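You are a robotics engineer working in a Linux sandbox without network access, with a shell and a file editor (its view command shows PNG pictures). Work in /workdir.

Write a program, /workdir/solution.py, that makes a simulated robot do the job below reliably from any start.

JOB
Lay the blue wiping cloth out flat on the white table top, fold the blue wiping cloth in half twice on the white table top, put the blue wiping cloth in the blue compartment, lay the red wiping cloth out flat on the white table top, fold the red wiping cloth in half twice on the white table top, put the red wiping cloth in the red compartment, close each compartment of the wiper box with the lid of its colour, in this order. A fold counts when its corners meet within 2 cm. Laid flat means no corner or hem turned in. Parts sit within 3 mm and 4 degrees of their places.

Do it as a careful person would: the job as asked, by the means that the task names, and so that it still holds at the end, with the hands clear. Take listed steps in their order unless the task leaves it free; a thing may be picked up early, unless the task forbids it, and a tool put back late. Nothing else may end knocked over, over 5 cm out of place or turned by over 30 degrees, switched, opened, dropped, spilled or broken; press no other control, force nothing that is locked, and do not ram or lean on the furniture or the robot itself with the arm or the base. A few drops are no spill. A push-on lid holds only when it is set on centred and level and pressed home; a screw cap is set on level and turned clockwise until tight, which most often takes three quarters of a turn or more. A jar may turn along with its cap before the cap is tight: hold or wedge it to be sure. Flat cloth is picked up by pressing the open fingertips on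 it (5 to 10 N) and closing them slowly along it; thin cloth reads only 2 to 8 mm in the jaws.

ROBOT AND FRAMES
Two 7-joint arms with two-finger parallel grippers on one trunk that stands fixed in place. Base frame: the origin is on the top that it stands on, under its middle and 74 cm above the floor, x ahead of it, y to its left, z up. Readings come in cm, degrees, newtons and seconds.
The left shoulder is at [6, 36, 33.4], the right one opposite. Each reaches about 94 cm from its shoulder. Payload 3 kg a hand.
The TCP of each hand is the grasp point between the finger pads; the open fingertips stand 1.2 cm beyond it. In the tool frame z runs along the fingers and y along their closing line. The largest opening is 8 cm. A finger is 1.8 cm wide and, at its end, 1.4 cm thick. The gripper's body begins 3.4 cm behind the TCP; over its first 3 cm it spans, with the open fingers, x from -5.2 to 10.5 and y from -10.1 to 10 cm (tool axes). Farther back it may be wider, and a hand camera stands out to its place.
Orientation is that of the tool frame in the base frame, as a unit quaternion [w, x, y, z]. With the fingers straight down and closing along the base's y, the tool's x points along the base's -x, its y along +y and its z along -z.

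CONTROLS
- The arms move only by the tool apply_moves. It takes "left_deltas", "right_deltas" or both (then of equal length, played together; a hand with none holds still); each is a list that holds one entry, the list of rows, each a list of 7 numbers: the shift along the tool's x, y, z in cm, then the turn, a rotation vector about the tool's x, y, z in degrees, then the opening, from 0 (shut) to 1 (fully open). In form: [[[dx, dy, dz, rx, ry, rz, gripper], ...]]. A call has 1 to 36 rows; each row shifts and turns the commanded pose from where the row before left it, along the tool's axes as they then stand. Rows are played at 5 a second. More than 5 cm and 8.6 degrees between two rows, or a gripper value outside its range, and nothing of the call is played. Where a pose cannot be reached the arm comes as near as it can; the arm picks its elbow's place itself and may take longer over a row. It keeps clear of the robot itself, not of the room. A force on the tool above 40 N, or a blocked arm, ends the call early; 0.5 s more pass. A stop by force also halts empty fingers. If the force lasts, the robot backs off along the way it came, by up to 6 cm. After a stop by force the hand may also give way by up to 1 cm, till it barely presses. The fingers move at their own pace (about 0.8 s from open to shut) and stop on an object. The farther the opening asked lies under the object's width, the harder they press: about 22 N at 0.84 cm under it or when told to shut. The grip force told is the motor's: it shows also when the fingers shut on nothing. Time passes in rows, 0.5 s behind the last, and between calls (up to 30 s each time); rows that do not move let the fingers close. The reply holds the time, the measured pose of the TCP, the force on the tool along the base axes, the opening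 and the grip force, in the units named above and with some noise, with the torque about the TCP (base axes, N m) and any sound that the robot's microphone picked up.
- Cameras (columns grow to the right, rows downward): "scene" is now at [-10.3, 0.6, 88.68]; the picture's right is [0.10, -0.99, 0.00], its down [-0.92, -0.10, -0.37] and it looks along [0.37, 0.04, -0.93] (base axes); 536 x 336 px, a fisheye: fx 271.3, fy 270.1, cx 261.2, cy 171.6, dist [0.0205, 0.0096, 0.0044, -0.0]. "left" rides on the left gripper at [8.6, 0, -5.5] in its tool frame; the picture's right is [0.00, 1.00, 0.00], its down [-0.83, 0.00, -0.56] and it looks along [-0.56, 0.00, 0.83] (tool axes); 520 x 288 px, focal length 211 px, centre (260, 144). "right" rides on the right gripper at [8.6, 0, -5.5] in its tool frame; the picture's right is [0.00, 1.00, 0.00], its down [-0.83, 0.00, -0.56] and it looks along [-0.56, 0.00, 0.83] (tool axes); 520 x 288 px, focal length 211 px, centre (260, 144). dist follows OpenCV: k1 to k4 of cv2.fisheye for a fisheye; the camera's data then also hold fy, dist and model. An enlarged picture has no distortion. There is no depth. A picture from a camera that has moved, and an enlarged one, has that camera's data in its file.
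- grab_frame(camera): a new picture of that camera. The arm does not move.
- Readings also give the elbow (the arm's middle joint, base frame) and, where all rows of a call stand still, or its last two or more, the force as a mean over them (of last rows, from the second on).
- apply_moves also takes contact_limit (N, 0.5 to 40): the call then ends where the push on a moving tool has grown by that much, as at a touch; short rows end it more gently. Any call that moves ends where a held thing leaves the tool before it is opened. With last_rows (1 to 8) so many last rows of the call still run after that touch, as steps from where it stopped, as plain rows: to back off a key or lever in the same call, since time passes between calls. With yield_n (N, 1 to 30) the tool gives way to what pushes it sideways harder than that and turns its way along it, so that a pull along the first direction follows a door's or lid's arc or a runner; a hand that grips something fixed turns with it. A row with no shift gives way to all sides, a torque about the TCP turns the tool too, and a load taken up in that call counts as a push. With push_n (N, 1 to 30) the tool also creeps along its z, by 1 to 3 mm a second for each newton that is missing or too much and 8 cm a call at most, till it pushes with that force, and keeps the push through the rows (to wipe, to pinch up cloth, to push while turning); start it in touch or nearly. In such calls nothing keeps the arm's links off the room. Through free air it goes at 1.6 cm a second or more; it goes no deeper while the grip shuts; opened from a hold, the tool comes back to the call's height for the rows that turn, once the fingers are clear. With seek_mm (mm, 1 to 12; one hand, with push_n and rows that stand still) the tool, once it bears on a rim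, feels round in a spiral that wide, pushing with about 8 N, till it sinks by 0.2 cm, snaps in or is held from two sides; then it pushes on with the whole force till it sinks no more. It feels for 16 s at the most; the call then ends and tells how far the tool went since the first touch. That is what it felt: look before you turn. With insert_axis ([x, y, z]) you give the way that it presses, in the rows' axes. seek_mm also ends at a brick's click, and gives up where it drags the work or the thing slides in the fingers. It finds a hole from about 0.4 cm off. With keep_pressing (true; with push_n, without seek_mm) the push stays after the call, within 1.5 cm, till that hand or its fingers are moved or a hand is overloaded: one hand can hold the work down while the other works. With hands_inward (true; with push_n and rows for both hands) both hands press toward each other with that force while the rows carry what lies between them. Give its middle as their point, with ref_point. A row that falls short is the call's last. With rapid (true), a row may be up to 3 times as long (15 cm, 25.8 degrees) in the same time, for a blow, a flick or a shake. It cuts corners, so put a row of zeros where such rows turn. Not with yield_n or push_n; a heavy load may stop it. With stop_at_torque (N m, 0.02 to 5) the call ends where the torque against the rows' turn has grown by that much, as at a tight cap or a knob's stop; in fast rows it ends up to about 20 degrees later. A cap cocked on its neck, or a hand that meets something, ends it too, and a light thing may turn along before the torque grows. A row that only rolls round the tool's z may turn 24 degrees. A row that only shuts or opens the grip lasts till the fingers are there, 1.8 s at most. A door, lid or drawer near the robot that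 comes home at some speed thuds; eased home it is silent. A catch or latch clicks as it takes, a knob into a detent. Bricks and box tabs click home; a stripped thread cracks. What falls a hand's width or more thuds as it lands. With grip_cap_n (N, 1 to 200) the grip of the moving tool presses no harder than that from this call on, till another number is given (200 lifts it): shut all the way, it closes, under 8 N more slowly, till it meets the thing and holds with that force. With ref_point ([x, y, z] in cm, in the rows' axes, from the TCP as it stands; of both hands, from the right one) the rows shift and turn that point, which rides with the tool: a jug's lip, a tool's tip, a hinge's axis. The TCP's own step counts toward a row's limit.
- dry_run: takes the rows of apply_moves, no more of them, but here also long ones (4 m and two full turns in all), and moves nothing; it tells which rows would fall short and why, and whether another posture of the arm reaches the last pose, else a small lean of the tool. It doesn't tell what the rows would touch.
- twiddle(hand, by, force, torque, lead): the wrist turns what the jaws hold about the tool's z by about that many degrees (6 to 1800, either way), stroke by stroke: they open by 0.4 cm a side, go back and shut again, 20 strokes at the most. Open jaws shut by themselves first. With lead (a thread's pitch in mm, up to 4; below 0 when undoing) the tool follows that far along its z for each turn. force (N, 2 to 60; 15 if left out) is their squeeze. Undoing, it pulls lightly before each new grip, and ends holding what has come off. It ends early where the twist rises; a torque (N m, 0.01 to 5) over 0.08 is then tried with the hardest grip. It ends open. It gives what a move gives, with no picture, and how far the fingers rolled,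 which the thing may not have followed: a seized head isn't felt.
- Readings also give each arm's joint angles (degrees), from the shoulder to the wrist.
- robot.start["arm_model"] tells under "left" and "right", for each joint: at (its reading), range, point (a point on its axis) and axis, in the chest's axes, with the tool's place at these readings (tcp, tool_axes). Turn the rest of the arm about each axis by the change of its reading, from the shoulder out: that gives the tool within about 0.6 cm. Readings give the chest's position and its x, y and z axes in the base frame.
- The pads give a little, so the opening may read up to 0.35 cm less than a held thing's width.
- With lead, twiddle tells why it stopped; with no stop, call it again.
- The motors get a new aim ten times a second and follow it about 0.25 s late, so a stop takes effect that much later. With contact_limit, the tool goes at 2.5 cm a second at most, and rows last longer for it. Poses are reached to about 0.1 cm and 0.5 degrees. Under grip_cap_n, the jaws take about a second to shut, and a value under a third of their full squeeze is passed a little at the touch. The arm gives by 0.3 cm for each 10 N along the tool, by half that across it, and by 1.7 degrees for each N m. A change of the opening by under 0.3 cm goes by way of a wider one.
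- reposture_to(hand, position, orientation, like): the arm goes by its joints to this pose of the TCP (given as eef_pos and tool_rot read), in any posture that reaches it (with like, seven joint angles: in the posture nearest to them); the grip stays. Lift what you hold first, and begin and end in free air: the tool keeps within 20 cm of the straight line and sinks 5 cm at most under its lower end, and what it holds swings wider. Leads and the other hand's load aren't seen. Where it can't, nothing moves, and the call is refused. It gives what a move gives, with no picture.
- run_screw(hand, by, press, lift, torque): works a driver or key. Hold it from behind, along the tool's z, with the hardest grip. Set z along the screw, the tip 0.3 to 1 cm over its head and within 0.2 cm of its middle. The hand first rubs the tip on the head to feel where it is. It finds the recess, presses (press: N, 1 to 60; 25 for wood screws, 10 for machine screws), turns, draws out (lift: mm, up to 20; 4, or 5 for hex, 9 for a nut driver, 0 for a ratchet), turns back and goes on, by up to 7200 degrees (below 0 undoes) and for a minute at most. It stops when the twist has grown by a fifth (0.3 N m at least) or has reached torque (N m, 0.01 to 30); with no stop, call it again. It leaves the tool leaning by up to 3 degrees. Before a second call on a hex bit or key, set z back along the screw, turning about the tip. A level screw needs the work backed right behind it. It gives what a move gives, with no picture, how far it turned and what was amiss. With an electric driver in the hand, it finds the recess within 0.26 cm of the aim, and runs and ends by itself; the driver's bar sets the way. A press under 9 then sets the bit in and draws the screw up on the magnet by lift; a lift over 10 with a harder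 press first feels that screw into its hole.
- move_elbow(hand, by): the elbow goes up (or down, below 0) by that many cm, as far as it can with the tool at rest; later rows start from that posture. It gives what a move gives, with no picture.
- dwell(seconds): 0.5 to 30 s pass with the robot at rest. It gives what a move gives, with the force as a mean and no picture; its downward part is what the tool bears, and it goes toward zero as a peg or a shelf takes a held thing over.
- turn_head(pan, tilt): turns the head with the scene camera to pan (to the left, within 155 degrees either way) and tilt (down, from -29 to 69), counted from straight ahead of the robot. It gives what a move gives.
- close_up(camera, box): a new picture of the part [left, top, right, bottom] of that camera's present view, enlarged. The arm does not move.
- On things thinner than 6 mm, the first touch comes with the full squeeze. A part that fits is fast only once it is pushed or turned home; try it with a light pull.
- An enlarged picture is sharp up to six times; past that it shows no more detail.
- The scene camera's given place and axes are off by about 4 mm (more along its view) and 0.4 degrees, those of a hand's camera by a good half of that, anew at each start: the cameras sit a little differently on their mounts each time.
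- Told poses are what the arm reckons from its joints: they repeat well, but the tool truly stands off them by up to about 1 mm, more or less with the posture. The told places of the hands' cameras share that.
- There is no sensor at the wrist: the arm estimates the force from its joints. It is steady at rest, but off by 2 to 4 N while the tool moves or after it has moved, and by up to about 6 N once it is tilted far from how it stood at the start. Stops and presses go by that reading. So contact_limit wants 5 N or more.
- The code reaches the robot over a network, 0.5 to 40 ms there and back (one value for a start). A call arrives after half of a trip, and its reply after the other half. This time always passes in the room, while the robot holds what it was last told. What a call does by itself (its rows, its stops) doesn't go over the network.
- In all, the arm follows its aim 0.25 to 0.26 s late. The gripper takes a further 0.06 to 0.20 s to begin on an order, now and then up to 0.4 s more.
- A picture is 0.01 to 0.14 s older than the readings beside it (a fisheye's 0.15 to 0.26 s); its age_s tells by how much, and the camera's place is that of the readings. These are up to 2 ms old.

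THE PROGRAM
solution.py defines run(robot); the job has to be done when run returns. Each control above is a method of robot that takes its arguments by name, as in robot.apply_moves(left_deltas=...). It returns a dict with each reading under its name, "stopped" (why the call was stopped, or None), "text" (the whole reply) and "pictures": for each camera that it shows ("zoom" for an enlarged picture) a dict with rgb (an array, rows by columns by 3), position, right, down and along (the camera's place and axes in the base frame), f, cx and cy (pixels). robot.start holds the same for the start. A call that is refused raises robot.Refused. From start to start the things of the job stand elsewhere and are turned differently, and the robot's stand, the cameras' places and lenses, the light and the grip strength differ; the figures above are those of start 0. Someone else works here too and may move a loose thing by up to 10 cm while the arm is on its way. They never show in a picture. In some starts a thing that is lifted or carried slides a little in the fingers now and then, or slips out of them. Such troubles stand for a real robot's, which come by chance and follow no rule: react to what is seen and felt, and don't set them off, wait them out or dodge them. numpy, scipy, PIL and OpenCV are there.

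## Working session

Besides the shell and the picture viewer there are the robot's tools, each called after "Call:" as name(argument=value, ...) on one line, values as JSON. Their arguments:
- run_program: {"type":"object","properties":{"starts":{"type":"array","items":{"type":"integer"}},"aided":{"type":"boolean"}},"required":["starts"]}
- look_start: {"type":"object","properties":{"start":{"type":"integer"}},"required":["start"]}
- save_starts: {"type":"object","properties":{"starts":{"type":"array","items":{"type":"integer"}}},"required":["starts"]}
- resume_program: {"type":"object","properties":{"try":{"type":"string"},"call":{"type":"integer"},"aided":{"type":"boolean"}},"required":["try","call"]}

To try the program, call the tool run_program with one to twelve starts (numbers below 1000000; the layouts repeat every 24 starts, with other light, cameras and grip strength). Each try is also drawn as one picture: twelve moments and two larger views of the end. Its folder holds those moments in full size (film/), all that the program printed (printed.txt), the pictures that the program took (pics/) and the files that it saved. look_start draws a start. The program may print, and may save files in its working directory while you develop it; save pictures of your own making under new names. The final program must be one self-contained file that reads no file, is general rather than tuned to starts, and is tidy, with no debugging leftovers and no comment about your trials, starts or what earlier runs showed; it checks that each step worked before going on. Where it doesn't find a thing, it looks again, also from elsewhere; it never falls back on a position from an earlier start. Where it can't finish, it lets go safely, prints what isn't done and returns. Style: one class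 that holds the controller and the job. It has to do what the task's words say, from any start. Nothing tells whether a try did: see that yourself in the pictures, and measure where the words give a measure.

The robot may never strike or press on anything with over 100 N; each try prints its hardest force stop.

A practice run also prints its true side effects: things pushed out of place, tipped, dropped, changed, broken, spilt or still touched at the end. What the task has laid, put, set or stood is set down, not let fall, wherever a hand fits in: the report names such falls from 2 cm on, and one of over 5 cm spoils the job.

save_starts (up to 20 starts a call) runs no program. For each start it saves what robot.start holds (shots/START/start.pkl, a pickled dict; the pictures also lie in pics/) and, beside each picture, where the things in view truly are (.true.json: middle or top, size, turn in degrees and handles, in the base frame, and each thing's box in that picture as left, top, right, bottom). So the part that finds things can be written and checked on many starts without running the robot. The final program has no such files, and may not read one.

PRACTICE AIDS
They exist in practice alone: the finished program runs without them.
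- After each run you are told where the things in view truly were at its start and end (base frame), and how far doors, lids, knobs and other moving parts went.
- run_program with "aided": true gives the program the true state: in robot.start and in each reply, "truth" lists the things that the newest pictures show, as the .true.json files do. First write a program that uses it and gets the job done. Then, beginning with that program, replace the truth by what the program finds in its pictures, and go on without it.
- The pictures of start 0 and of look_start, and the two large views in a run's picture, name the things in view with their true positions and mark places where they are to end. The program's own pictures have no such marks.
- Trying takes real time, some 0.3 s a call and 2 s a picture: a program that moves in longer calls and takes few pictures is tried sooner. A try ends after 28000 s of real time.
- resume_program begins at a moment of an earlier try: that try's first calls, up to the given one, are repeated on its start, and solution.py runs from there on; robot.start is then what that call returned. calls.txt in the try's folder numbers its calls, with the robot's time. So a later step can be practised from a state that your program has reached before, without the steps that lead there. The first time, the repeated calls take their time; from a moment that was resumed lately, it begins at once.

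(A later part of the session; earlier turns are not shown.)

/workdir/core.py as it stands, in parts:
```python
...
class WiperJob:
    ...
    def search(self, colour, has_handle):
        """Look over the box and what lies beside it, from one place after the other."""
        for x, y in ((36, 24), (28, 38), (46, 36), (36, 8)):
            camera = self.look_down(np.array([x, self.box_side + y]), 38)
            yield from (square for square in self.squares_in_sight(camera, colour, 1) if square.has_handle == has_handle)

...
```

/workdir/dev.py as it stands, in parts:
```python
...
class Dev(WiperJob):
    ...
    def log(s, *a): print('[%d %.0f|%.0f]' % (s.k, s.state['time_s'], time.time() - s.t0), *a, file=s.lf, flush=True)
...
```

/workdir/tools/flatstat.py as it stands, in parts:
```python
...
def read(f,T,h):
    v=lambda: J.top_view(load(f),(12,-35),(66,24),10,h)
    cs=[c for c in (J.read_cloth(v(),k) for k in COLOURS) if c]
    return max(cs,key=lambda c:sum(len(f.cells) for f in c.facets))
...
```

Call:
run_program(starts=[1009,1013,1022,1012,1010,1002,1014,1016,1018,1019,1021,1023], aided=true)

```text
start 1009: the program ran to its end; ended at 561 s after 290 calls; force stops 2, the hardest at 40 N; side effects: none; picture: runs/051_start1009/film.png
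truly, at the start (base frame, cm): blue wiping cloth middle [51.4, -15.1, 1.9], its own corners [[49.2, -16.6, 0.1], [44.0, -8.7, 3.9], [46.9, -15.3, 5.4], [61.7, -17.9, 0.1]], 24% lying open; white table top top [19.5, 11.0, 0.0], turned 90.0 degrees; blue compartment top [48.3, 39.0, 0.4], turned 90.0 degrees; red wiping cloth middle [23.0, -21.0, 1.5], its own corners [[28.2, -31.5, 0.1], [26.8, -21.5, 0.1], [27.2, -8.1, 0.1], [13.8, -19.2, 0.1]], 33% lying open; red compartment top [28.7, 39.0, 0.4], turned 90.0 degrees; blue lid middle [25.6, 62.5, 1.8], turned 88.0 degrees; red lid middle [50.6, 64.0, 1.8], turned 90.0 degrees; wiper box middle [38.5, 39.0, 2.5], turned 90.0 degrees
truly, at the end (base frame, cm): white table top top [19.5, 11.0, 0.0], turned 90.0 degrees; red wiping cloth middle [29.4, 39.1, 1.0], its own corners [[37.1, 32.6, 0.5], [36.3, 33.2, 1.6], [36.1, 31.7, 0.7], [36.5, 31.9, 0.6]], 25% lying open; blue lid middle [48.4, 39.0, 6.1], turned 90.0 degrees; red lid middle [28.8, 39.0, 6.1], turned 90.0 degrees; wiper box middle [38.5, 39.0, 2.5], turned 90.0 degrees

start 1013: the program ran to its end; ended at 763 s after 372 calls; force stops 2, the hardest at 40 N; side effects: wiper red is still touched; picture: runs/051_start1013/film.png
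truly, at the start (base frame, cm): blue wiping cloth middle [50.5, -17.9, 1.8], its own corners [[48.8, -20.1, 0.1], [44.2, -11.9, 3.0], [48.5, -23.0, 1.6], [57.5, -23.9, 0.1]], 25% lying open; white table top top [19.5, 11.0, 0.0], turned 90.0 degrees; blue compartment top [48.3, 39.0, 0.4], turned 90.0 degrees; red wiping cloth middle [19.1, -20.7, 1.6], its own corners [[22.1, -32.5, 0.4], [21.9, -22.6, 0.1], [26.1, -8.3, 0.1], [9.3, -20.6, 0.1]], 32% lying open; red compartment top [28.7, 39.0, 0.4], turned 90.0 degrees; blue lid middle [17.1, 61.6, 1.8], turned 88.0 degrees; red lid middle [49.9, 61.5, 1.8], turned -95.0 degrees
truly, at the end (base frame, cm): blue wiping cloth middle [48.3, 39.6, 0.8], its own corners [[55.8, 32.3, 0.9], [54.5, 33.3, 1.3], [56.0, 32.9, 0.5], [55.7, 32.8, 0.6]], 26% lying open; white table top top [19.5, 11.0, 0.0], turned 90.0 degrees; blue compartment top [48.3, 39.0, 0.4], turned 90.0 degrees; red wiping cloth middle [65.3, -1.5, 17.2], its own corners [[62.7, 12.7, 3.2], [68.8, 12.0, 29.5], [66.1, -14.6, 31.3], [61.6, -14.5, 3.2]], 15% lying open; red compartment top [28.7, 39.0, 0.4], turned 90.0 degrees; blue lid middle [17.1, 61.6, 1.8], turned 88.0 degrees; red lid middle [49.9, 61.5, 1.8], turned -95.0 degrees

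start 1022: the program ran to its end; ended at 619 s after 312 calls; force stops 0; side effects: none; picture: runs/051_start1022/film.png
truly, at the start (base frame, cm): blue wiping cloth middle [50.4, -18.5, 2.0], its own corners [[49.4, -19.1, 0.1], [43.7, -11.5, 4.1], [47.4, -22.1, 4.9], [60.1, -23.0, 0.1]], 24% lying open; white table top top [19.5, 11.0, 0.0], turned 90.0 degrees; blue compartment top [48.3, 39.0, 0.4], turned 90.0 degrees; red wiping cloth middle [25.6, -22.5, 1.6], its own corners [[23.4, -32.6, 0.1], [27.4, -24.4, 0.1], [35.1, -12.6, 0.4], [16.7, -25.0, 0.1]], 27% lying open; red compartment top [28.7, 39.0, 0.4], turned 90.0 degrees; blue lid middle [22.4, 63.8, 1.8], turned 88.0 degrees; red lid middle [49.8, 63.8, 1.8], turned 89.0 degrees
truly, at the end (base frame, cm): white table top top [19.5, 11.0, 0.0], turned 90.0 degrees; red wiping cloth middle [28.8, 37.7, 0.9], its own corners [[34.7, 29.9, 3.1], [34.9, 30.7, 1.3], [36.2, 32.6, 0.8], [36.2, 30.3, 0.8]], 27% lying open; blue lid middle [48.3, 38.9, 6.1], turned 90.0 degrees; red lid middle [28.7, 38.9, 6.1], turned 90.0 degrees; wiper box middle [38.5, 39.0, 2.5], turned 90.0 degrees

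start 1012: the program ran to its end; ended at 760 s after 359 calls; force stops 3, the hardest at 40 N; side effects: none; picture: runs/051_start1012/film.png
truly, at the start (base frame, cm): blue wiping cloth middle [47.4, -18.2, 1.9], its own corners [[46.9, -18.7, 0.1], [42.6, -7.7, 0.1], [44.3, -19.0, 5.0], [56.2, -20.0, 0.1]], 26% lying open; white table top top [19.5, 11.0, 0.0], turned 90.0 degrees; blue compartment top [48.3, 39.0, 0.4], turned 90.0 degrees; red wiping cloth middle [23.4, -16.2, 1.4], its own corners [[23.9, -26.3, 0.1], [26.5, -17.5, 0.1], [29.5, -3.4, 0.1], [12.9, -19.6, 0.1]], 32% lying open; red compartment top [28.7, 39.0, 0.4], turned 90.0 degrees; blue lid middle [15.4, 62.7, 1.8], turned 20.0 degrees; red lid middle [43.4, 73.7, 1.8], turned -37.0 degrees
truly, at the end (base frame, cm): blue wiping cloth middle [48.3, 39.2, 0.8], its own corners [[54.2, 31.0, 0.7], [54.7, 31.4, 0.6], [55.0, 31.6, 0.5], [54.8, 32.7, 1.3]], 26% lying open; white table top top [19.5, 11.0, 0.0], turned 90.0 degrees; blue compartment top [48.3, 39.0, 0.4], turned 90.0 degrees; red wiping cloth middle [37.1, -4.2, 0.9], its own corners [[46.3, -5.7, 0.1], [29.7, -11.8, 2.5], [25.7, 7.8, 0.9], [52.9, 2.6, 0.1]], 47% lying open; red compartment top [28.7, 39.0, 0.4], turned 90.0 degrees; red lid middle [43.4, 73.7, 1.8], turned -37.0 degrees; wiper box middle [38.5, 39.0, 2.5], turned 90.0 degrees

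start 1010: the program ran to its end; ended at 650 s after 310 calls; force stops 1, the hardest at 40 N; side effects: none; picture: runs/051_start1010/film.png
truly, at the start (base frame, cm): blue wiping cloth middle [49.1, -14.5, 1.8], its own corners [[47.6, -16.9, 0.1], [41.6, -11.1, 3.1], [47.3, -19.9, 2.8], [58.6, -18.5, 0.1]], 23% lying open; white table top top [19.5, 11.0, 0.0], turned 90.0 degrees; blue compartment top [48.3, 39.0, 0.4], turned 90.0 degrees; red wiping cloth middle [25.4, -19.7, 1.7], its own corners [[23.8, -28.5, 0.1], [27.9, -21.3, 0.1], [33.6, -8.3, 0.1], [16.9, -22.9, 0.1]], 29% lying open; red compartment top [28.7, 39.0, 0.4], turned 90.0 degrees; blue lid middle [22.4, 62.9, 1.8], turned -64.0 degrees; red lid middle [49.1, 63.2, 1.8], turned 92.0 degrees
truly, at the end (base frame, cm): white table top top [19.5, 11.0, 0.0], turned 90.0 degrees; red wiping cloth middle [29.1, 40.1, 0.9], its own corners [[34.3, 31.5, 0.6], [37.2, 34.4, 1.1], [37.3, 34.1, 0.5], [34.3, 32.8, 1.0]], 27% lying open; blue lid middle [48.3, 39.0, 6.1], turned -90.0 degrees; red lid middle [28.6, 38.9, 6.1], turned 90.0 degrees; wiper box middle [38.5, 39.0, 2.5], turned 90.0 degrees

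start 1002: the program ran to its end; ended at 762 s after 362 calls; force stops 5, the hardest at 40 N; side effects: none; picture: runs/051_start1002/film.png
truly, at the start (base frame, cm): blue wiping cloth middle [50.0, -21.9, 1.8], its own corners [[48.2, -23.4, 0.1], [42.4, -17.9, 3.0], [46.3, -26.2, 4.1], [59.8, -25.7, 0.1]], 23% lying open; white table top top [19.5, 6.0, 0.0], turned 90.0 degrees; blue compartment top [48.3, 34.0, 0.4], turned 90.0 degrees; red wiping cloth middle [27.4, -21.8, 1.5], its own corners [[26.3, -31.5, 0.1], [30.1, -24.1, 0.1], [35.2, -10.4, 0.1], [16.8, -22.9, 0.3]], 31% lying open; red compartment top [28.7, 34.0, 0.4], turned 90.0 degrees; blue lid middle [21.3, 57.2, 1.8], turned 71.0 degrees; red lid middle [48.8, 57.0, 1.8], turned 89.0 degrees; folded blue t-shirt middle [37.5, 104.2, 2.9], turned 91.0 degrees; folded blue t-shirt middle [37.9, 105.2, 0.9], turned 89.0 degrees
truly, at the end (base frame, cm): blue wiping cloth middle [48.7, 34.8, 0.9], its own corners [[55.3, 27.8, 1.6], [55.1, 27.5, 1.6], [55.5, 27.4, 0.7], [56.0, 28.5, 0.5]], 26% lying open; white table top top [19.5, 6.0, 0.0], turned 90.0 degrees; blue compartment top [48.3, 34.0, 0.4], turned 90.0 degrees; red wiping cloth middle [28.9, 32.0, 1.1], its own corners [[34.0, 25.6, 4.5], [32.2, 25.0, 5.0], [37.8, 30.8, 1.7], [35.3, 25.7, 2.4]], 26% lying open; red compartment top [28.7, 34.0, 0.4], turned 90.0 degrees; blue lid middle [21.3, 57.2, 1.8], turned 71.0 degrees; red lid middle [48.8, 57.0, 1.8], turned 89.0 degrees; wiper box middle [38.5, 34.0, 2.5], turned 90.0 degrees

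start 1014: the program ran to its end; ended at 649 s after 321 calls; force stops 0; side effects: none; picture: runs/051_start1014/film.png
truly, at the start (base frame, cm): blue wiping cloth middle [49.0, -28.7, 1.8], its own corners [[47.3, -29.2, 0.1], [47.6, -16.2, 0.1], [45.3, -31.6, 4.7], [56.8, -34.7, 0.1]], 30% lying open; white table top top [19.5, 11.0, 0.0], turned 90.0 degrees; blue compartment top [48.3, 39.0, 0.4], turned 90.0 degrees; red wiping cloth middle [26.1, -18.3, 1.4], its own corners [[24.0, -28.7, 0.1], [28.4, -20.6, 0.1], [35.6, -7.5, 0.1], [16.6, -20.6, 0.2]], 31% lying open; red compartment top [28.7, 39.0, 0.4], turned 90.0 degrees; blue lid middle [24.6, 59.6, 1.8], turned 90.0 degrees; red lid middle [47.2, 62.6, 1.8], turned 76.0 degrees; wiper box middle [38.5, 39.0, 2.5], turned 90.0 degrees
truly, at the end (base frame, cm): white table top top [19.5, 11.0, 0.0], turned 90.0 degrees; red wiping cloth middle [28.9, 39.0, 0.9], its own corners [[35.4, 31.1, 1.5], [35.5, 31.5, 1.2], [35.9, 31.7, 0.5], [35.5, 32.7, 1.3]], 25% lying open; blue lid middle [48.3, 38.9, 6.1], turned 90.0 degrees; red lid middle [28.6, 38.9, 6.1], turned 90.0 degrees; wiper box middle [38.5, 39.0, 2.5], turned 90.0 degrees

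start 1016: the program ran to its end; ended at 643 s after 327 calls; force stops 2, the hardest at 40 N; side effects: none; picture: runs/051_start1016/film.png
truly, at the start (base frame, cm): blue wiping cloth middle [49.4, -22.5, 1.5], its own corners [[49.0, -22.1, 0.1], [46.5, -12.0, 0.1], [44.6, -23.9, 4.0], [59.6, -23.0, 0.1]], 26% lying open; white table top top [19.5, 11.0, 0.0], turned 90.0 degrees; blue compartment top [48.3, 39.0, 0.4], turned 90.0 degrees; red wiping cloth middle [23.2, -16.6, 1.7], its own corners [[28.0, -29.3, 2.1], [27.5, -17.7, 0.1], [28.5, -4.0, 0.1], [15.4, -14.8, 0.1]], 32% lying open; red compartment top [28.7, 39.0, 0.4], turned 90.0 degrees; blue lid middle [18.6, 61.5, 1.8], turned 81.0 degrees; red lid middle [43.3, 61.5, 1.8], turned 79.0 degrees
truly, at the end (base frame, cm): white table top top [19.5, 11.0, 0.0], turned 90.0 degrees; red wiping cloth middle [28.8, 37.8, 1.1], its own corners [[37.7, 35.6, 0.5], [31.4, 29.9, 4.4], [32.1, 29.9, 3.7], [37.0, 32.4, 0.6]], 27% lying open; blue lid middle [48.4, 39.0, 6.1], turned 90.0 degrees; red lid middle [28.7, 39.0, 6.1], turned 90.0 degrees; wiper box middle [38.5, 39.0, 2.5], turned 90.0 degrees

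start 1018: the program ran to its end; ended at 762 s after 367 calls; force stops 0; side effects: none; picture: runs/051_start1018/film.png
truly, at the start (base frame, cm): blue wiping cloth middle [51.0, -21.4, 1.7], its own corners [[49.7, -22.0, 0.1], [44.6, -13.9, 3.7], [49.7, -25.8, 2.6], [61.0, -27.6, 0.1]], 25% lying open; white table top top [19.5, 11.0, 0.0], turned 90.0 degrees; blue compartment top [48.3, 39.0, 0.4], turned 90.0 degrees; red wiping cloth middle [28.6, -22.0, 1.6], its own corners [[27.8, -31.8, 0.1], [30.9, -23.8, 0.1], [37.0, -11.1, 1.1], [18.5, -24.8, 0.1]], 29% lying open; red compartment top [28.7, 39.0, 0.4], turned 90.0 degrees; blue lid middle [19.6, 62.1, 1.8], turned -173.0 degrees; red lid middle [47.6, 71.6, 1.8], turned -130.0 degrees
truly, at the end (base frame, cm): blue wiping cloth middle [40.0, -3.0, 0.2], its own corners [[54.3, -17.7, 0.3], [54.9, 11.4, 0.9], [25.5, 11.5, 0.9], [25.0, -16.7, 0.9]], 97% lying open; white table top top [19.5, 11.0, 0.0], turned 90.0 degrees; blue compartment top [48.3, 39.0, 0.4], turned 90.0 degrees; red wiping cloth middle [47.5, -47.1, 2.1], its own corners [[50.8, -50.8, 0.1], [54.9, -49.6, 1.4], [58.7, -44.7, 1.1], [45.2, -47.3, 0.1]], 24% lying open; red compartment top [28.7, 39.0, 0.4], turned 90.0 degrees; red lid middle [47.6, 71.6, 1.8], turned -130.0 degrees; wiper box middle [38.5, 39.0, 2.5], turned 90.0 degrees

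start 1019: the program ran to its end; ended at 536 s after 277 calls; force stops 2, the hardest at 40 N; side effects: none; picture: runs/051_start1019/film.png
truly, at the start (base frame, cm): blue wiping cloth middle [50.4, -24.6, 1.9], its own corners [[49.1, -24.5, 0.1], [44.8, -18.0, 3.4], [50.8, -26.9, 2.5], [59.5, -29.7, 0.1]], 27% lying open; white table top top [19.5, 11.0, 0.0], turned 90.0 degrees; blue compartment top [48.3, 39.0, 0.4], turned 90.0 degrees; red wiping cloth middle [20.3, -21.5, 1.7], its own corners [[17.7, -31.0, 0.1], [22.4, -22.8, 0.1], [28.7, -10.1, 0.2], [12.5, -25.1, 0.1]], 29% lying open; red compartment top [28.7, 39.0, 0.4], turned 90.0 degrees; blue lid middle [23.4, 62.2, 1.8], turned -101.0 degrees; red lid middle [47.6, 62.0, 1.8], turned 0.0 degrees; wiper box middle [38.5, 39.0, 2.5], turned 90.0 degrees
truly, at the end (base frame, cm): white table top top [19.5, 11.0, 0.0], turned 90.0 degrees; red wiping cloth middle [28.5, 38.9, 0.9], its own corners [[34.4, 30.7, 1.1], [34.4, 30.9, 0.8], [35.0, 31.1, 0.5], [35.0, 32.4, 1.1]], 25% lying open; blue lid middle [48.2, 38.9, 6.1], turned -90.0 degrees; red lid middle [28.6, 39.0, 6.1], turned -90.0 degrees; wiper box middle [38.5, 39.0, 2.5], turned 90.0 degrees

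start 1021: the program ran to its end; ended at 765 s after 368 calls; force stops 8, the hardest at 40 N; side effects: wiper red is still touched; picture: runs/051_start1021/film.png
truly, at the start (base frame, cm): blue wiping cloth middle [47.7, -24.1, 1.7], its own corners [[47.6, -23.1, 0.1], [46.0, -10.5, 0.1], [43.1, -27.4, 3.8], [55.3, -31.1, 0.1]], 30% lying open; white table top top [19.5, 11.0, 0.0], turned 90.0 degrees; blue compartment top [48.3, 39.0, 0.4], turned 90.0 degrees; red wiping cloth middle [20.7, -20.1, 1.5], its own corners [[23.1, -30.2, 0.1], [23.3, -20.9, 0.1], [26.1, -8.3, 0.4], [10.8, -25.1, 0.1]], 31% lying open; red compartment top [28.7, 39.0, 0.4], turned 90.0 degrees; blue lid middle [21.9, 66.2, 1.8], turned 110.0 degrees; red lid middle [47.4, 64.4, 1.8], turned 88.0 degrees
truly, at the end (base frame, cm): blue wiping cloth middle [47.2, 37.4, 1.1], its own corners [[53.2, 31.9, 0.7], [55.8, 31.9, 0.8], [48.9, 30.8, 4.2], [48.9, 31.1, 4.7]], 27% lying open; white table top top [19.5, 11.0, 0.0], turned 90.0 degrees; red wiping cloth middle [29.6, 15.4, 1.3], its own corners [[37.4, 10.8, 0.8], [37.7, 11.3, 0.2], [37.1, 8.9, 0.1], [36.7, 8.7, 0.2]], 22% lying open; red compartment top [28.7, 39.0, 0.4], turned 90.0 degrees; blue lid middle [21.9, 66.2, 1.8], turned 110.0 degrees; red lid middle [47.4, 64.4, 1.8], turned 88.0 degrees; wiper box middle [38.5, 39.0, 2.5], turned 90.0 degrees

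start 1023: the program ran to its end; ended at 760 s after 368 calls; force stops 0; side effects: wiper blue is still touched; picture: runs/051_start1023/film.png
truly, at the start (base frame, cm): blue wiping cloth middle [50.4, -26.0, 1.8], its own corners [[49.8, -25.9, 0.8], [48.8, -14.9, 0.1], [46.7, -29.1, 4.4], [59.2, -32.5, 0.1]], 27% lying open; white table top top [19.5, 11.0, 0.0], turned 90.0 degrees; blue compartment top [48.3, 39.0, 0.4], turned 90.0 degrees; red wiping cloth middle [25.0, -18.4, 1.7], its own corners [[29.1, -29.2, 0.1], [27.3, -19.0, 0.1], [30.4, -5.9, 0.3], [13.1, -22.2, 0.1]], 30% lying open; red compartment top [28.7, 39.0, 0.4], turned 90.0 degrees; blue lid middle [25.4, 62.7, 1.8], turned 0.0 degrees; red lid middle [48.9, 63.7, 1.8], turned 97.0 degrees; wiper box middle [38.5, 39.0, 2.5], turned 90.0 degrees
truly, at the end (base frame, cm): blue wiping cloth middle [47.4, -17.9, 1.4], its own corners [[48.5, -23.8, 3.1], [52.5, -14.8, 0.2], [44.6, -0.6, 0.6], [51.9, -22.7, 0.4]], 30% lying open; white table top top [19.5, 11.0, 0.0], turned 90.0 degrees; blue compartment top [48.3, 39.0, 0.4], turned 90.0 degrees; red wiping cloth middle [49.3, -42.7, 1.7], its own corners [[53.8, -54.1, 0.1], [50.2, -41.5, 0.1], [47.5, -30.8, 0.1], [39.3, -49.3, 0.4]], 30% lying open; red compartment top [28.7, 39.0, 0.4], turned 90.0 degrees; red lid middle [48.9, 63.7, 1.8], turned 97.0 degrees; wiper box middle [38.5, 39.0, 2.5], turned 90.0 degrees
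```

```bash
cd /workdir; python3 tools/sm.py 051
```

```text
1002: 23 r 26 lx l 28 r clr 29 r 30 32 !left81 H 07:F3.1 H 08:F1.0 cor1.8(1.8) H 09:F0.8 cor0.8(0.8) fold1 !force138 !force139 H 10:S0.6/0.3(0.3) fold2_5.4_2_0.1 H[.34,.48] 11:P0.7/1.5(3.8) PADT(3.8) l BOXT(1.7)@397 20 r 39 41 H 39 !left229 H 58 r 36 l 60 Hx 60 !force283 !force284 !force285 Hx 59 H 23:F1.1 cor0.3(0.1) fold1 H 24:S1.0/0.4(1.0) fold2_5.4_2_0.1 H[1.16,.27] 25:P0.6/1.0(3.8) PADT(3.8) l BOXF(8.7)@760
1009: 23 r 31 l 56 r clr 57 H 05:F1.1 cor0.6(0.1) fold1 H 06:S0.9/0.4(0.3) fold2_5.4_2_0.1 H[.42,.81] 07:P0.8/0.6(2.0) PADT(2.0) l BOXF(3.8)@246 22 r 37 l 46 !force160 H 55 H 14:F1.8 st 15:F1.2 cor0.7(0.4) fold1 !force204 H 16:S0.6/0.4(0.9) fold2_5.4_2_0.5 H[.38,.47] 17:P0.6/0.5(1.2) PADT(1.2) l BOXT(1.8)@501 lid !force265 blueOK@528 lid !force284 redOK@555 blueOK@558
1010: 22 r clr 22 r 33 l 43 H 05:F7.6 H 06:F1.6 st 07:F1.3 cor0.8(0.1) fold1 H !reach108 !reach109 08:S0.8/0.4(0.5) fold2_5.4_2_0.1 H[.29,.98] 09:P1.1/2.4(9.7) PADF(9.7) l BOXT(8.9)@330 20 !left156 r 20 l 33 H 61 !force201 H 16:F1.1 cor0.8(0.1) fold1 H 17:S1.0/0.5(0.3) fold2_5.4_2_0.1 H[.38,.96] 25 PADT(4.4) l BOXT(4.1)@589 lid !force285 blueOK@617 lid !force304 redOK@644 blueOK@646
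1012: 25 H 47 r clr 48 H 04:F1.4 st 05:F0.9 cor0.4(0.1) fold1 !force74 H 06:S0.8/0.5(0.4) fold2_5.4_2_0.1 H[.41,.30] 07:P0.8/0.3(2.0) PADT(2.0) l BOXT(1.9)@247 18 r 15 21 r 28 l 31 H 67 r 32 !left201 l 45 !force221 H !reach227 !reach228 60 !force239 H 19:F2.0 st 20:F1.3 cor1.1(0.8) fold1 H 21:S1.0/0.3(1.2) fold2_5.4_2_0.1 H[.33,1.00] 30 PADF(11.4) r 35 l 47 H 46 rx
1013: 23 r 30 l 03:P1.0/6.9(29.5) !left44 r clr 04:P1.0/6.9(29.5) !force61 !force62 H 77 H 06:F1.4 st 07:F1.0 cor0.1(0.1) fold1 H 08:S0.9/0.4(0.3) fold2_5.4_2_0.5 H[.35,.30] 09:P0.8/0.3(1.3) PADT(1.3) l BOXT(1.7)@295 18 r 20 l 31 Hx 31 r 34 l 43 r 41 l 44 H 59 H 21:F5.0 H 22:F1.1 cor1.4(1.1) fold1 H 23:S0.7/0.3(1.6) fold2_5.4_2_0.5 H[.38,1.12] 28 PADF(10.1) r 37 l 53 H
1014: 28 r 33 l 40 r clr 41 H 62 H 06:F1.5 st 07:F1.3 cor1.0(1.2) fold1 H 08:S0.8/0.3(0.9) fold2_5.4_2_0.1 H[.28,.28] 09:P0.8/0.0(2.0) PADT(2.0) l BOXT(2.7)@333 16 r 43 47 H 15:F8.7 H 16:F1.9 st 17:F1.2 cor0.4(0.1) fold1 H 18:S1.1/0.5(0.9) fold2_5.4_2_0.5 H[.31,.34] 19:P1.1/1.0(1.8) PADT(1.8) l BOXT(1.6)@587 lid !force295 blueOK@614 lid !force314 redOK@641 blueOK@644
1016: 24 H 41 r clr 41 H 41 Hx 42 r 31 l 44 !force104 !force105 H 08:F2.9 H 09:F1.1 cor0.9(0.5) fold1 H 10:S0.9/0.4(2.2) fold2_5.4_2_0.5 H[.30,1.05] 11:P1.0/2.1(8.5) PADF(8.5) l BOXF(9.9)@382 18 r 24 l 16:P0.8/5.8(31.4) H 17:F1.2 cor0.6(0.1) fold1 H 18:S1.3/0.4(0.8) fold2_5.4_2_0.1 H[.33,1.02] 19:P1.4/2.1(8.5) PADF(8.5) l BOXF(9.5)@581 lid blueOK@611 lid !force321 redOK@637 blueOK@639
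1018: 24 r 33 l 03:S1.9/5.5(21.6) r clr 04:S1.9/5.5(21.6) H 05:F0.9 cor0.6(0.1) fold1 H 06:S0.7/0.6(0.5) fold2_5.4_2_0.1 H[.40,.34] 07:P0.8/1.7(3.5) PADT(3.5) lx 09:P0.8/1.7(3.6) PADT(3.6) lx 11:P0.7/1.8(3.6) PADT(3.6) lx 13:P0.7/1.7(3.6) r 34 l 35 r 28 lx l 42 H 85 H 19:F1.2 cor3.4(0.1) H 20:F1.0 cor0.3(0.1) fold1 H 21:S0.8/0.5(1.0) fold2_5.4_2_0.1 H[.28,.28] 29 PADF(11.4) r 55 l 45 H 78 H 27:F1.1
1019: 25 r 39 l 73 r clr 74 H 05:F1.4 st 06:F1.3 cor0.9(0.1) fold1 H 07:S0.8/0.3(0.6) fold2_5.4_2_0.5 H[.23,.79] 25 PADT(3.0) l BOXT(1.8)@255 15 r 25 l 48 !force163 !force164 H 14:F2.0 st 15:F1.7 cor0.4(0.1) fold1 H 16:S1.0/0.5(0.9) fold2_5.4_2_0.5 H[.49,.36] 17:P1.1/1.4(2.5) PADT(2.5) l BOXT(1.8)@473 lid !force252 blueOK@501 lid !force271 redOK@530 blueOK@532
1021: 29 r 27 l 40 r clr 42 !force57 !force58 H !reach64 !reach65 41 !force75 H 41 r 35 l 46 H 09:F2.3 H 10:F1.5 st 11:F1.3 cor0.5(0.1) fold1 !force167 !force168 !force169 !force171 !force172 !left174 Hx 12:S1.2/12.0(26.9) H 13:F1.1 cor0.7(0.1) fold1 H 14:S1.0/0.3(0.6) fold2_5.4_2_0.5 H[.34,.99] 15:P1.2/2.2(9.1) PADF(9.1) l BOXT(8.0)@523 19 r 25 lx l 43 H 60 H 22:F1.2 cor0.2(0.1) fold1 H 23:S0.9/0.3(0.5) fold2_5.4_2_0.5 H[.39,.36] 24:P0.7/0.6(2.7) PADT(2.7) l
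1022: 21 r 23 l 38 r clr 38 H 37 r 39 !left83 l 07:F12.4 H 08:F0.9 cor1.1(0.7) fold1 H 09:S0.7/0.3(0.6) fold2_5.4_2_0.1 H[.40,.25] 24 PADT(1.9) l BOXT(2.2)@340 20 r 39 l 56 H 16:F1.4 st 17:F0.9 cor0.5(0.1) fold1 H 18:S0.8/0.5(0.4) fold2_5.4_2_0.5 H[.32,.32] 27 PADF(2.8) l BOXF(3.9)@558 lid !force287 blueOK@587 lid !force306 redOK@614 blueOK@616
1023: 26 r 27 l 62 r clr 64 H 05:F1.0 cor1.0(0.2) fold1 H 06:S0.6/0.3(0.8) fold2_5.4_2_0.5 H[.43,1.11] 29 PADF(8.8) r 38 42 r 22 l 32 r 52 lx l 43 H 43 H !reach208 23 H 17:P0.5/8.5(32.8) r 59 61 H 85 H 21:F1.1 cor0.6(0.1) fold1 H 22:S0.5/0.4(0.6) fold2_5.4_2_0.1 H[.38,1.11] 29 PADF(8.3) r 19 l 26 r 25 l
```

```bash
cd /workdir && cat > tools/f2stat.py <<'EOF'
import sys,glob,re,json,numpy as np
np.set_printoptions(precision=1,suppress=True,linewidth=200)
R=lambda x:str(np.round(np.array(x,float),1).tolist()).replace(' ','')
rows=[]
for d in sorted(sum((glob.glob(f'/workdir/runs/{r}_*') for r in sys.argv[1:]),[])):
    L=open(d+'/log.txt').read().split('\n')
    for i,l in enumerate(L):
        if '>> fold2' not in l: continue
        o=[d.split('start')[1]+'@'+l.split()[0][1:],'/'.join(l.split()[4:])]; w=0
        for m in L[i+1:]:
            if '> shut' in m: t=m.split(); o+=['|',t[5],t[6],t[8]]; w=float(t[6]); side=t[10]
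            if '> hang' in m: t=m.split(); o+=['s'+side,'| hang',t[4],t[5]]
            if '>> see' in m:
                c=np.array(json.loads(m.split()[-1])); c=c[np.argsort(-c[:,2])]; c[:,:2]-=c[:,:2].mean(0)
                o+=['all',re.search(r'all (\S+)',m)[1],R(c)]; break
        rows.append((w,' '.join(o)))
for w,r in sorted(rows): print(r)
EOF
python3 tools/f2stat.py 051
```

```text
1014@126 5.4/2/0.1 | 1.86 1.77 [1.5,1.6,-1.9,-1.9] s[0.0,0.1,0.3,0.4] | hang 0.28 0.28 all 2.0 [[0.0,-0.2,1.9],[0.4,-0.0,1.0],[0.3,0.0,0.4],[-0.7,0.2,0.1]]
1012@88 5.4/2/0.1 | 1.89 1.92 [1.7,1.6,-1.7,-1.7] s[0.1,0.2,0.2,0.2] | hang 0.37 0.26 all 2.0 [[0.0,-0.2,0.8],[-0.5,0.2,0.2],[1.1,-0.5,0.1],[-0.7,0.3,0.1]]
1018@286 5.4/2/0.1 | 1.98 1.92 [1.6,1.5,-1.9,-1.9] s[-0.0,0.0,0.2,0.2] | hang 0.28 0.28 all 11.4 [[-2.6,4.1,1.1],[2.0,-4.0,0.6],[-3.6,4.1,0.3],[4.1,-4.3,-0.5]]
1019@95 5.4/2/0.5 | 1.81 1.92 [1.8,1.7,-1.8,-1.9] s[0.1,0.0,0.1,0.2] | hang 0.23 0.76 all 3.0 [[0.9,-0.3,0.7],[1.0,-0.8,0.6],[-1.5,0.9,0.5],[-0.4,0.1,0.2]]
1013@116 5.4/2/0.5 | 1.85 1.93 [1.6,1.6,-1.8,-1.9] s[-0.0,-0.0,0.2,0.2] | hang 0.35 0.3 all 1.3 [[0.2,0.1,0.5],[0.7,0.1,0.4],[-0.3,-0.2,0.2],[-0.6,0.0,0.1]]
1023@304 5.4/2/0.1 | 1.97 1.94 [1.6,1.6,-1.8,-1.8] s[0.1,0.1,0.3,0.3] | hang 0.35 1.08 all 8.3 [[2.2,-2.8,0.3],[-1.6,2.4,0.1],[-2.6,3.6,0.1],[2.1,-3.2,-0.8]]
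1013@317 5.4/2/0.5 | 1.98 1.95 [1.6,1.6,-1.8,-1.8] s[-0.1,-0.1,0.1,0.1] | hang 0.38 0.75 all 10.1 [[-3.5,3.5,1.3],[2.2,-1.9,1.0],[2.8,-4.3,0.1],[-1.4,2.6,0.1]]
1018@87 5.4/2/0.1 | 2.01 1.95 [1.7,1.6,-1.8,-1.8] s[0.1,0.2,0.3,0.3] | hang 0.37 0.34 all 3.5 [[1.7,-1.3,0.4],[-0.6,1.0,0.4],[-0.1,-0.5,0.1],[-1.0,0.9,0.1]]
1022@234 5.4/2/0.5 | 1.99 1.96 [1.6,1.6,-2.0,-1.9] s[0.1,0.1,0.3,0.4] | hang 0.32 0.3 all 2.8 [[-0.6,-0.0,0.7],[-0.6,0.8,0.6],[-0.5,-0.2,0.5],[1.8,-0.5,0.2]]
1002@152 5.4/2/0.1 | 1.94 1.97 [1.7,1.6,-2.0,-2.0] s[-0.0,0.0,0.3,0.2] | hang 0.34 0.48 all 3.8 [[0.5,-0.3,0.9],[0.9,-0.6,0.9],[-2.3,1.3,0.2],[0.9,-0.4,0.1]]
1023@88 5.4/2/0.5 | 1.97 1.97 [1.6,1.6,-1.8,-1.7] s[0.0,0.0,0.4,0.3] | hang 0.43 1.11 all 8.8 [[-3.2,3.5,0.4],[-1.5,2.8,0.1],[2.4,-2.9,-0.1],[2.4,-3.3,-0.2]]
1014@245 5.4/2/0.5 | 1.92 1.98 [1.6,1.6,-1.8,-1.9] s[-0.0,-0.0,0.1,0.3] | hang 0.31 0.34 all 1.8 [[0.8,0.1,0.6],[0.4,-0.5,0.4],[-0.9,0.6,0.4],[-0.2,-0.1,0.1]]
1019@201 5.4/2/0.5 | 1.93 1.98 [1.4,1.6,-1.3,-1.7] s[0.1,0.4,-0.1,0.1] | hang 0.46 0.34 all 2.5 [[-0.1,0.7,0.3],[1.4,0.3,0.1],[-0.2,-0.9,0.1],[-1.1,-0.0,0.1]]
1010@113 5.4/2/0.1 | 2.02 1.99 [1.7,1.6,-2.0,-2.0] s[0.1,0.2,0.3,0.3] | hang 0.29 1.01 all 9.7 [[2.4,-3.2,0.5],[-1.4,2.8,0.1],[-3.3,4.1,0.1],[2.3,-3.8,0.1]]
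1010@235 5.4/2/0.1 | 2.02 1.99 [1.7,1.6,-1.9,-1.9] s[0.1,0.1,0.3,0.3] | hang 0.38 0.96 all 4.4 [[-1.1,1.1,0.7],[0.8,-0.8,0.3],[1.9,-1.5,0.1],[-1.5,1.3,0.1]]
1022@129 5.4/2/0.1 | 1.94 1.99 [1.6,1.7,-1.8,-1.9] s[0.0,0.1,0.3,0.4] | hang 0.4 0.25 all 1.9 [[-0.1,0.5,1.7],[0.5,0.2,1.3],[0.1,-0.6,0.2],[-0.6,-0.2,0.1]]
1012@286 5.4/2/0.1 | 2.04 2.0 [1.7,1.6,-1.8,-1.9] s[0.2,0.2,0.5,0.4] | hang 0.33 0.85 all 11.4 [[-4.0,4.1,1.0],[2.9,-3.3,0.5],[-2.1,4.0,0.1],[3.1,-4.7,-0.3]]
1002@327 5.4/2/0.1 | 2.01 2.01 [1.7,1.6,-1.8,-1.8] s[0.1,0.1,0.4,0.4] | hang 1.16 0.27 all 3.8 [[-0.8,0.7,1.0],[-1.5,1.0,0.9],[1.2,-0.1,0.6],[1.2,-1.6,0.4]]
1016@152 5.4/2/0.5 | 2.31 2.01 [1.6,1.6,-1.7,-1.7] s[0.2,0.2,0.3,0.3] | hang 0.27 1.05 all 8.5 [[-1.4,2.8,0.8],[2.2,-3.3,0.3],[-2.9,3.5,0.1],[2.2,-2.9,0.1]]
1009@89 5.4/2/0.1 | 1.95 2.02 [1.6,1.6,-1.8,-1.8] s[0.2,0.1,0.1,0.1] | hang 0.42 0.81 all 2.0 [[0.0,-0.0,0.4],[-0.6,0.5,0.4],[1.0,-0.7,0.3],[-0.4,0.3,0.1]]
1021@338 5.4/2/0.5 | 1.84 2.02 [1.7,1.7,-1.8,-1.8] s[0.3,0.1,0.2,0.1] | hang 0.38 0.34 all 2.7 [[0.3,-0.2,0.6],[-1.6,0.8,0.2],[0.8,-0.5,0.2],[0.6,-0.0,0.1]]
1016@252 5.4/2/0.1 | 1.89 2.25 [1.6,1.6,-1.6,-1.7] s[0.2,0.1,0.1,0.1] | hang 0.33 1.02 all 8.5 [[2.3,-3.0,0.4],[-1.3,2.0,0.1],[2.1,-2.4,0.1],[-3.2,3.5,0.1]]
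1009@215 5.4/2/0.5 | 2.25 2.3 [1.4,1.4,-1.8,-1.8] s[-0.0,-0.0,0.4,0.4] | hang 0.38 0.45 all 1.2 [[-0.1,0.0,0.9],[0.3,-0.4,0.3],[-0.5,0.5,0.1],[0.3,-0.2,0.1]]
1021@214 5.4/2/0.5 | 2.31 2.31 [1.6,1.6,-1.7,-1.7] s[0.1,0.1,0.2,0.2] | hang 0.33 0.97 all 9.1 [[-1.7,2.1,0.3],[-2.6,4.4,0.3],[2.0,-3.4,0.3],[2.2,-3.2,0.1]]
```

```bash
cd /workdir && for s in 1010 1016 1023 1018 1002; do grep -A22 '>> fold2' runs/051_start$s/log.txt | grep -E '> (drawn|hang|pinch)' | cut -c1-150; done; grep -A26 '>> fold2' runs/051_start1023/log.txt | head -27 | cut -c1-120; ls runs/051_start1023/pics | head -50 | tr '\n' ' '
```

```text
[122 278|793] >> pinch True r [37,-6,44] w0.29 l [46,3,-136] w0.98
[122 278|793] > drawn [-15.1,14.2,14.7,-15.0] [6.9,7.4,7.5,6.9] [-13.3,11.7,12.7,-13.3] [7.1,8.0,7.7,7.1]
[123 281|822] > hang 0.29 1.01 [[69.0,3.4,2.2],[67.9,4.7,3.6],[65.8,-2.7,-1.9],[68.1,-2.0,-1.4]]
[244 535|1747] >> pinch True r [37,-5,45] w0.38 l [46,3,-135] w0.96
[244 535|1747] > drawn [-15.1,14.4,14.3,-15.1] [6.4,6.9,6.9,6.2] [-13.6,11.4,11.3,-13.4] [6.4,8.1,8.2,6.3]
[245 538|1761] > hang 0.38 0.96 [[67.2,2.0,0.2],[68.0,4.4,3.1],[67.4,4.5,3.6],[69.1,3.0,2.0]]
[161 327|985] >> pinch True r [37,-6,44] w0.30 l [46,2,-136] w1.05
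[161 327|985] > drawn [-15.1,13.7,14.6,-15.1] [7.5,7.2,7.9,7.4] [-13.1,10.9,12.4,-13.1] [7.4,7.7,8.4,7.2]
[162 331|1011] > hang 0.27 1.05 [[68.9,3.3,2.2],[66.9,3.6,3.6],[66.5,-2.4,-1.7],[67.9,-3.7,-1.4]]
[261 525|1710] >> pinch True r [38,-6,45] w0.33 l [46,2,-135] w1.02
[261 525|1710] > drawn [-14.9,-14.9,14.7,14.0] [6.9,7.1,7.2,7.3] [-13.0,-13.1,12.6,11.5] [7.2,7.4,7.8,8.2]
[262 529|1725] > hang 0.33 1.02 [[68.7,2.3,2.3],[68.5,-2.6,-1.5],[66.5,-0.9,-1.2],[66.7,4.5,3.8]]
[98 194|542] >> pinch True r [39,-4,45] w0.43 l [47,4,-135] w1.11
[98 194|542] > drawn [15.1,14.9,-14.8,-14.1] [7.4,7.5,7.4,7.1] [13.2,12.9,-12.6,-11.3] [7.7,7.7,7.9,8.1]
[313 635|1923] >> pinch True r [39,-5,45] w0.38 l [47,4,-135] w1.11
[313 635|1923] > drawn [14.8,14.8,-14.6,-14.4] [7.3,7.6,7.0,7.2] [13.0,13.0,-12.3,-11.8] [7.3,7.6,7.9,8.2]
[314 639|1935] > hang 0.35 1.08 [[67.9,4.3,1.8],[70.5,-1.9,-1.6],[72.1,-2.4,-1.5],[69.9,5.9,3.3]]
[96 206|598] >> pinch True r [37,-6,45] w0.40 l [46,2,-135] w0.34
[96 206|598] > drawn [15.2,15.0,-14.7,-14.2] [7.3,7.3,7.6,7.7] [13.8,13.1,-11.4,-11.1] [7.3,7.5,9.3,9.2]
[97 210|617] > hang 0.37 0.34 [[67.0,2.2,0.1],[65.4,3.0,2.0],[67.5,4.8,3.4],[67.3,4.7,3.5]]
[295 610|1790] >> pinch True r [37,-6,45] w0.28 l [46,2,-135] w0.28
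[295 610|1790] > drawn [15.2,-14.5,-14.7,14.2] [7.5,7.4,7.5,7.5] [13.2,-12.8,-10.9,11.5] [9.1,7.0,8.3,9.2]
[296 614|1804] > hang 0.28 0.28 [[65.6,-5.1,-4.3],[68.4,-4.0,-1.5],[68.0,3.8,3.9],[67.0,3.3,2.1]]
[161 343|1117] >> pinch True r [37,-10,44] w0.34 l [46,-1,-136] w0.48
[161 343|1117] > drawn [-14.9,-14.8,14.7,14.5] [7.1,7.0,7.3,7.3] [-12.7,-12.6,12.7,10.9] [7.4,7.3,7.7,8.6]
[162 346|1135] > hang 0.34 0.48 [[69.0,-0.1,2.4],[68.9,-0.5,1.9],[67.7,-0.2,1.3],[66.4,1.7,4.5]]
[336 706|2147] >> pinch True r [37,-9,45] w1.16 l [46,-1,-135] w0.27
[336 706|2147] > drawn [15.2,-14.3,-14.6,14.7] [6.9,6.7,6.4,6.2] [13.0,-12.1,-11.7,11.1] [7.3,6.8,7.0,7.4]
[337 709|2160] > hang 1.16 0.27 [[68.1,-2.0,0.4],[67.8,-3.1,0.8],[67.6,-0.8,2.7],[67.1,-1.1,2.5]]
[88 180|505] >> fold2 5.4 2 0.5
[89 184|509] app r [38.9,-4.44,10.2] F [-1.0,0.0,1.0] w 5.32 q [38,11,4,155,-8,-2,4]
[89 184|509] app l [47.48,4.27,9.7] F [0.0,-0.0,2.0] w 5.37 q [2,24,32,131,6,33,-108]
[90 184|510] > shift right [-0.24,0.08] 0.99
[91 184|511] > shift left [0.04,0.34] 0.97
[92 185|513] app r [38.65,-4.37,2.59] F [-1.0,-1.0,1.0] w 5.32 q [45,26,-2,151,-7,-14,5]
[92 185|513] app l [47.18,4.35,2.1] F [-1.0,-1.0,2.0] w 5.37 q [6,35,27,129,1,24,-107]
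[93 187|516] app r [38.63,-4.35,1.63] F [-1.0,-1.0,1.0] w 5.32 q [45,28,-2,150,-7,-15,5]
[93 187|516] app l [47.32,4.23,1.74] F [-1.0,-1.0,5.0] w 5.37 q [6,36,27,128,0,24,-107]
[94 188|519] app r [38.61,-4.33,1.58] F [0.0,-1.0,6.0] w 5.35 q [46,28,-3,150,-7,-15,5]
[94 188|519] app l [47.34,4.21,1.7] F [-2.0,-2.0,7.0] w 5.37 q [6,36,26,128,0,24,-107]
[95 188|521] app r [38.66,-4.28,1.58] F [-2.0,-1.0,11.0] w 5.32 q [46,29,-3,150,-7,-15,5]
[95 188|521] app l [47.32,4.2,1.68] F [-0.0,-1.0,9.0] w 5.37 q [6,36,26,128,0,24,-106]
[96 192|532] app r [38.67,-4.28,1.57] F [-0.0,-1.0,11.0] w 1.97 q [45,29,-3,150,-7,-15,5]
[96 192|532] app l [47.37,4.18,1.68] F [-2.0,-1.0,11.0] w 1.97 q [6,36,26,128,0,23,-106]
[96 192|532] > shut 2 1.97 1.97 drawn [1.6,1.6,-1.8,-1.7] side [0.0,0.0,0.4,0.3]
[97 193|539] app r [38.55,-4.36,2.09] F [-0.0,-0.0,0.0] w 0.43 q [45,28,-3,151,-7,-15,5]
[97 193|539] app l [47.3,4.21,2.21] F [-0.0,-2.0,0.0] w 1.11 q [6,35,27,129,0,24,-106]
[98 194|542] app r [38.53,-4.37,3.56] F [0.0,-1.0,0.0] w 0.43 q [45,24,-2,152,-7,-13,5]
[98 194|542] app l [47.2,4.28,3.69] F [-0.0,-2.0,1.0] w 1.11 q [5,33,28,129,1,26,-106]
[98 194|542] >> pinch True r [39,-4,45] w0.43 l [47,4,-135] w1.11
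[98 194|542] > drawn [15.1,14.9,-14.8,-14.1] [7.4,7.5,7.4,7.1] [13.2,12.9,-12.6,-11.3] [7.7,7.7,7.9,8.1]
[99 198|557] app r [67.78,-8.25,16.5] F [-2.0,-1.0,1.0] w 0.43 q [-17,37,42,110,-24,28,-54]
[99 198|557] app l [67.84,3.91,16.51] F [-1.0,-0.0,1.0] w 1.11 q [12,32,16,106,5,27,-70]
[99 198|557] > hang 0.43 1.11 [[67.4,4.7,1.5],[71.4,-2.7,-1.7],[72.1,-2.8,-1.7],[69.5,5.6,3.6]]
[100 201|580] app r [46.8,-8.16,2.98] F [2.0,1.0,3.0] w 0.43 q [44,33,-15,146,-25,-26,-32]
[100 201|580] app l [46.87,3.91,3.03] F [-0.0,-0.0,0.0] w 1.11 q [35,33,4,143,6,-21,-58]
000_left.json 000_left.png 000_right.json 000_right.png 000_scene.json 000_scene.png 004_scene.json 004_scene.png 005_right.json 005_right.png 006_left.json 006_left.png 008_left.json 008_left.png 011_left.json 011_left.png 014_left.json 014_left.png 017_scene.json 017_scene.png 018_zoom.json 018_zoom.png 030_scene.json 030_scene.png 031_zoom.json 031_zoom.png 048_scene.json 048_scene.png 049_zoom.json 049_zoom.png 063_scene.json 063_scene.png 064_zoom.json 064_zoom.png 066_right.json 066_right.png 067_left.json 067_left.png 084_scene.json 084_scene.png 085_zoom.json 085_zoom.png 087_right.json 087_right.png 089_right.json 089_right.png 090_left.json 090_left.png 107_scene.json 107_scene.png 
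```

```bash
cd /workdir && for x in 1021:167 1002:138 1012:74 1009:204 1019:163 1016:104 1013:61 1010:201; do s=${x%:*}; k=${x#*:}; echo == $x; grep -E "^\[($((k-1))|$k) " runs/051_start$s/log.txt | cut -c1-125; done; echo; grep -E '> (shift|pinch)' runs/051_start1018/log.txt | sed -n 12,20p
```

```text
== 1021:167
[166 358|1071] app r [36.27,-21.95,1.44] F [-1.0,-2.0,1.0] w 3.78 q [19,19,-2,162,-34,-1,-39]
[166 358|1071] app l [36.59,4.37,1.46] F [-1.0,2.0,4.0] w 3.7 q [28,26,13,144,-29,12,-22]
[167 359|1073] app r [36.25,-21.99,1.53] F [-2.0,-1.0,-1.0] w 3.78 q [18,18,-2,162,-34,-0,-39]
[167 359|1073] app l [36.62,4.38,1.49] F [-0.0,2.0,1.0] w 3.7 q [27,26,13,144,-29,11,-23]
[167 359|1073] >> STOP stopped in row 1 (right hand): the force on the tool passed its limit at 40 N (the reading
== 1002:138
[137 290|885] app r [40.93,-19.46,1.38] F [-7.0,-2.0,26.0] w 3.84 q [18,22,3,154,-20,4,-50]
[137 290|885] app l [41.02,6.88,1.51] F [-0.0,1.0,5.0] w 3.81 q [22,27,13,142,-27,13,-31]
[138 290|887] app r [40.93,-19.47,1.43] F [1.0,-1.0,3.0] w 3.81 q [18,21,3,154,-20,4,-50]
[138 290|887] app l [41.03,6.9,1.54] F [-0.0,1.0,2.0] w 3.81 q [21,27,13,142,-27,13,-31]
[138 290|887] >> STOP stopped in row 1 (right hand): the force on the tool passed its limit at 40 N (the reading
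== 1012:74
[73 145|370] app r [41.72,-15.98,1.41] F [1.0,1.0,2.0] w 3.81 q [22,23,4,151,-16,6,-47]
[73 145|370] app l [42.43,10.43,1.41] F [0.0,0.0,4.0] w 3.85 q [19,26,11,144,-26,12,-37]
[74 146|373] app r [41.78,-15.97,1.47] F [1.0,1.0,1.0] w 3.81 q [22,23,4,151,-16,7,-47]
[74 146|373] app l [42.44,10.42,1.44] F [0.0,1.0,1.0] w 3.85 q [19,26,11,144,-26,12,-37]
[74 146|373] >> STOP stopped in row 1 (right hand): the force on the tool passed its limit at 40 N (the reading
== 1009:204
[203 404|1206] app r [39.1,-19.66,1.39] F [0.0,-1.0,8.0] w 3.76 q [16,21,4,157,-29,3,-40]
[203 404|1206] app l [40.12,6.62,1.43] F [1.0,1.0,6.0] w 3.8 q [23,27,12,143,-27,13,-31]
[204 408|1217] app r [39.13,-19.71,1.39] F [0.0,-1.0,13.0] w 0.25 q [16,21,4,157,-29,3,-40]
[204 408|1217] app l [40.14,6.61,1.45] F [1.0,-0.0,2.0] w 0.23 q [24,27,12,143,-27,13,-31]
[204 408|1217] >> STOP stopped in row 6 (right hand): the force on the tool passed its limit at 40 N (the reading
== 1019:163
[162 326|1048] app r [34.59,-14.46,1.52] F [-0.0,-1.0,8.0] w 4.04 q [26,22,12,163,10,-14,-25]
[162 326|1048] app l [45.33,-1.81,1.46] F [-1.0,2.0,8.0] w 4.06 q [8,40,30,124,-27,23,-71]
[163 328|1057] app r [34.59,-14.49,1.52] F [0.0,-1.0,2.0] w 2.9 q [25,22,12,163,10,-14,-25]
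[163 328|1057] app l [45.32,-1.79,1.48] F [0.0,1.0,1.0] w 2.94 q [8,40,30,124,-27,23,-71]
[163 328|1057] >> STOP stopped in row 2 (right hand): the force on the tool passed its limit at 40 N (the reading
== 1016:104
[103 220|636] app r [29.75,-14.89,1.55] F [-0.0,-2.0,2.0] w 3.99 q [46,20,-12,167,-27,-12,10]
[103 220|636] app l [41.6,-1.69,1.47] F [-1.0,-0.0,12.0] w 4.08 q [12,37,29,130,-31,21,-64]
[104 221|639] app r [29.78,-14.85,1.5] F [1.0,-2.0,6.0] w 3.48 q [46,20,-12,167,-27,-13,10]
[104 221|639] app l [41.61,-1.68,1.51] F [-0.0,0.0,4.0] w 3.48 q [11,37,29,130,-30,21,-65]
[104 221|639] >> STOP stopped in row 1 (right hand): the force on the tool passed its limit at 40 N (the reading
== 1013:61
[60 109|352] app r [30.0,-16.27,1.52] F [-1.0,0.0,2.0] w 3.98 q [-56,-42,124,159,112,29,-64]
[60 109|352] app l [43.42,-10.15,1.41] F [1.0,1.0,8.0] w 4.05 q [20,45,28,111,-13,34,-99]
[61 110|356] app r [30.02,-16.29,1.54] F [1.0,-1.0,0.0] w 3.98 q [-56,-42,124,159,112,30,-64]
[61 110|356] app l [43.42,-10.15,1.44] F [1.0,-0.0,2.0] w 4.03 q [20,45,28,111,-13,34,-99]
[61 110|356] >> STOP stopped in row 1 (right hand): the force on the tool passed its limit at 40 N (the reading
== 1010:201
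[200 437|1441] app r [31.0,-12.77,1.47] F [1.0,-4.0,9.0] w 3.98 q [-9,26,36,153,-105,18,118]
[200 437|1441] app l [50.1,-9.01,1.44] F [0.0,1.0,8.0] w 4.01 q [19,49,27,101,-20,42,-116]
[201 443|1464] app r [31.02,-12.74,1.63] F [-2.0,-2.0,1.0] w 0.24 q [-9,26,36,153,-105,18,118]
[201 443|1464] app l [50.07,-9.01,1.49] F [1.0,1.0,2.0] w 0.24 q [19,49,27,101,-20,42,-117]
[201 443|1464] >> STOP stopped in row 7 (right hand): the force on the tool passed its limit at 40 N (the reading

[96 206|598] >> pinch True r [37,-6,45] w0.40 l [46,2,-135] w0.34
[110 237|671] > shift left [-0.02,0.06] 0.98
[116 245|698] >> pinch False l [45,-3,96] w0.00
[127 267|726] > shift left [0.0,-0.04] 0.99
[133 274|757] >> pinch False l [45,-3,96] w0.00
[144 297|792] > shift left [-0.02,-0.04] 1.00
[150 305|830] >> pinch False l [45,-3,96] w0.00
[161 325|889] >> pinch True r [56,-9,97] w0.34
[172 352|1034] >> pinch True l [45,-6,-31] w0.22
```

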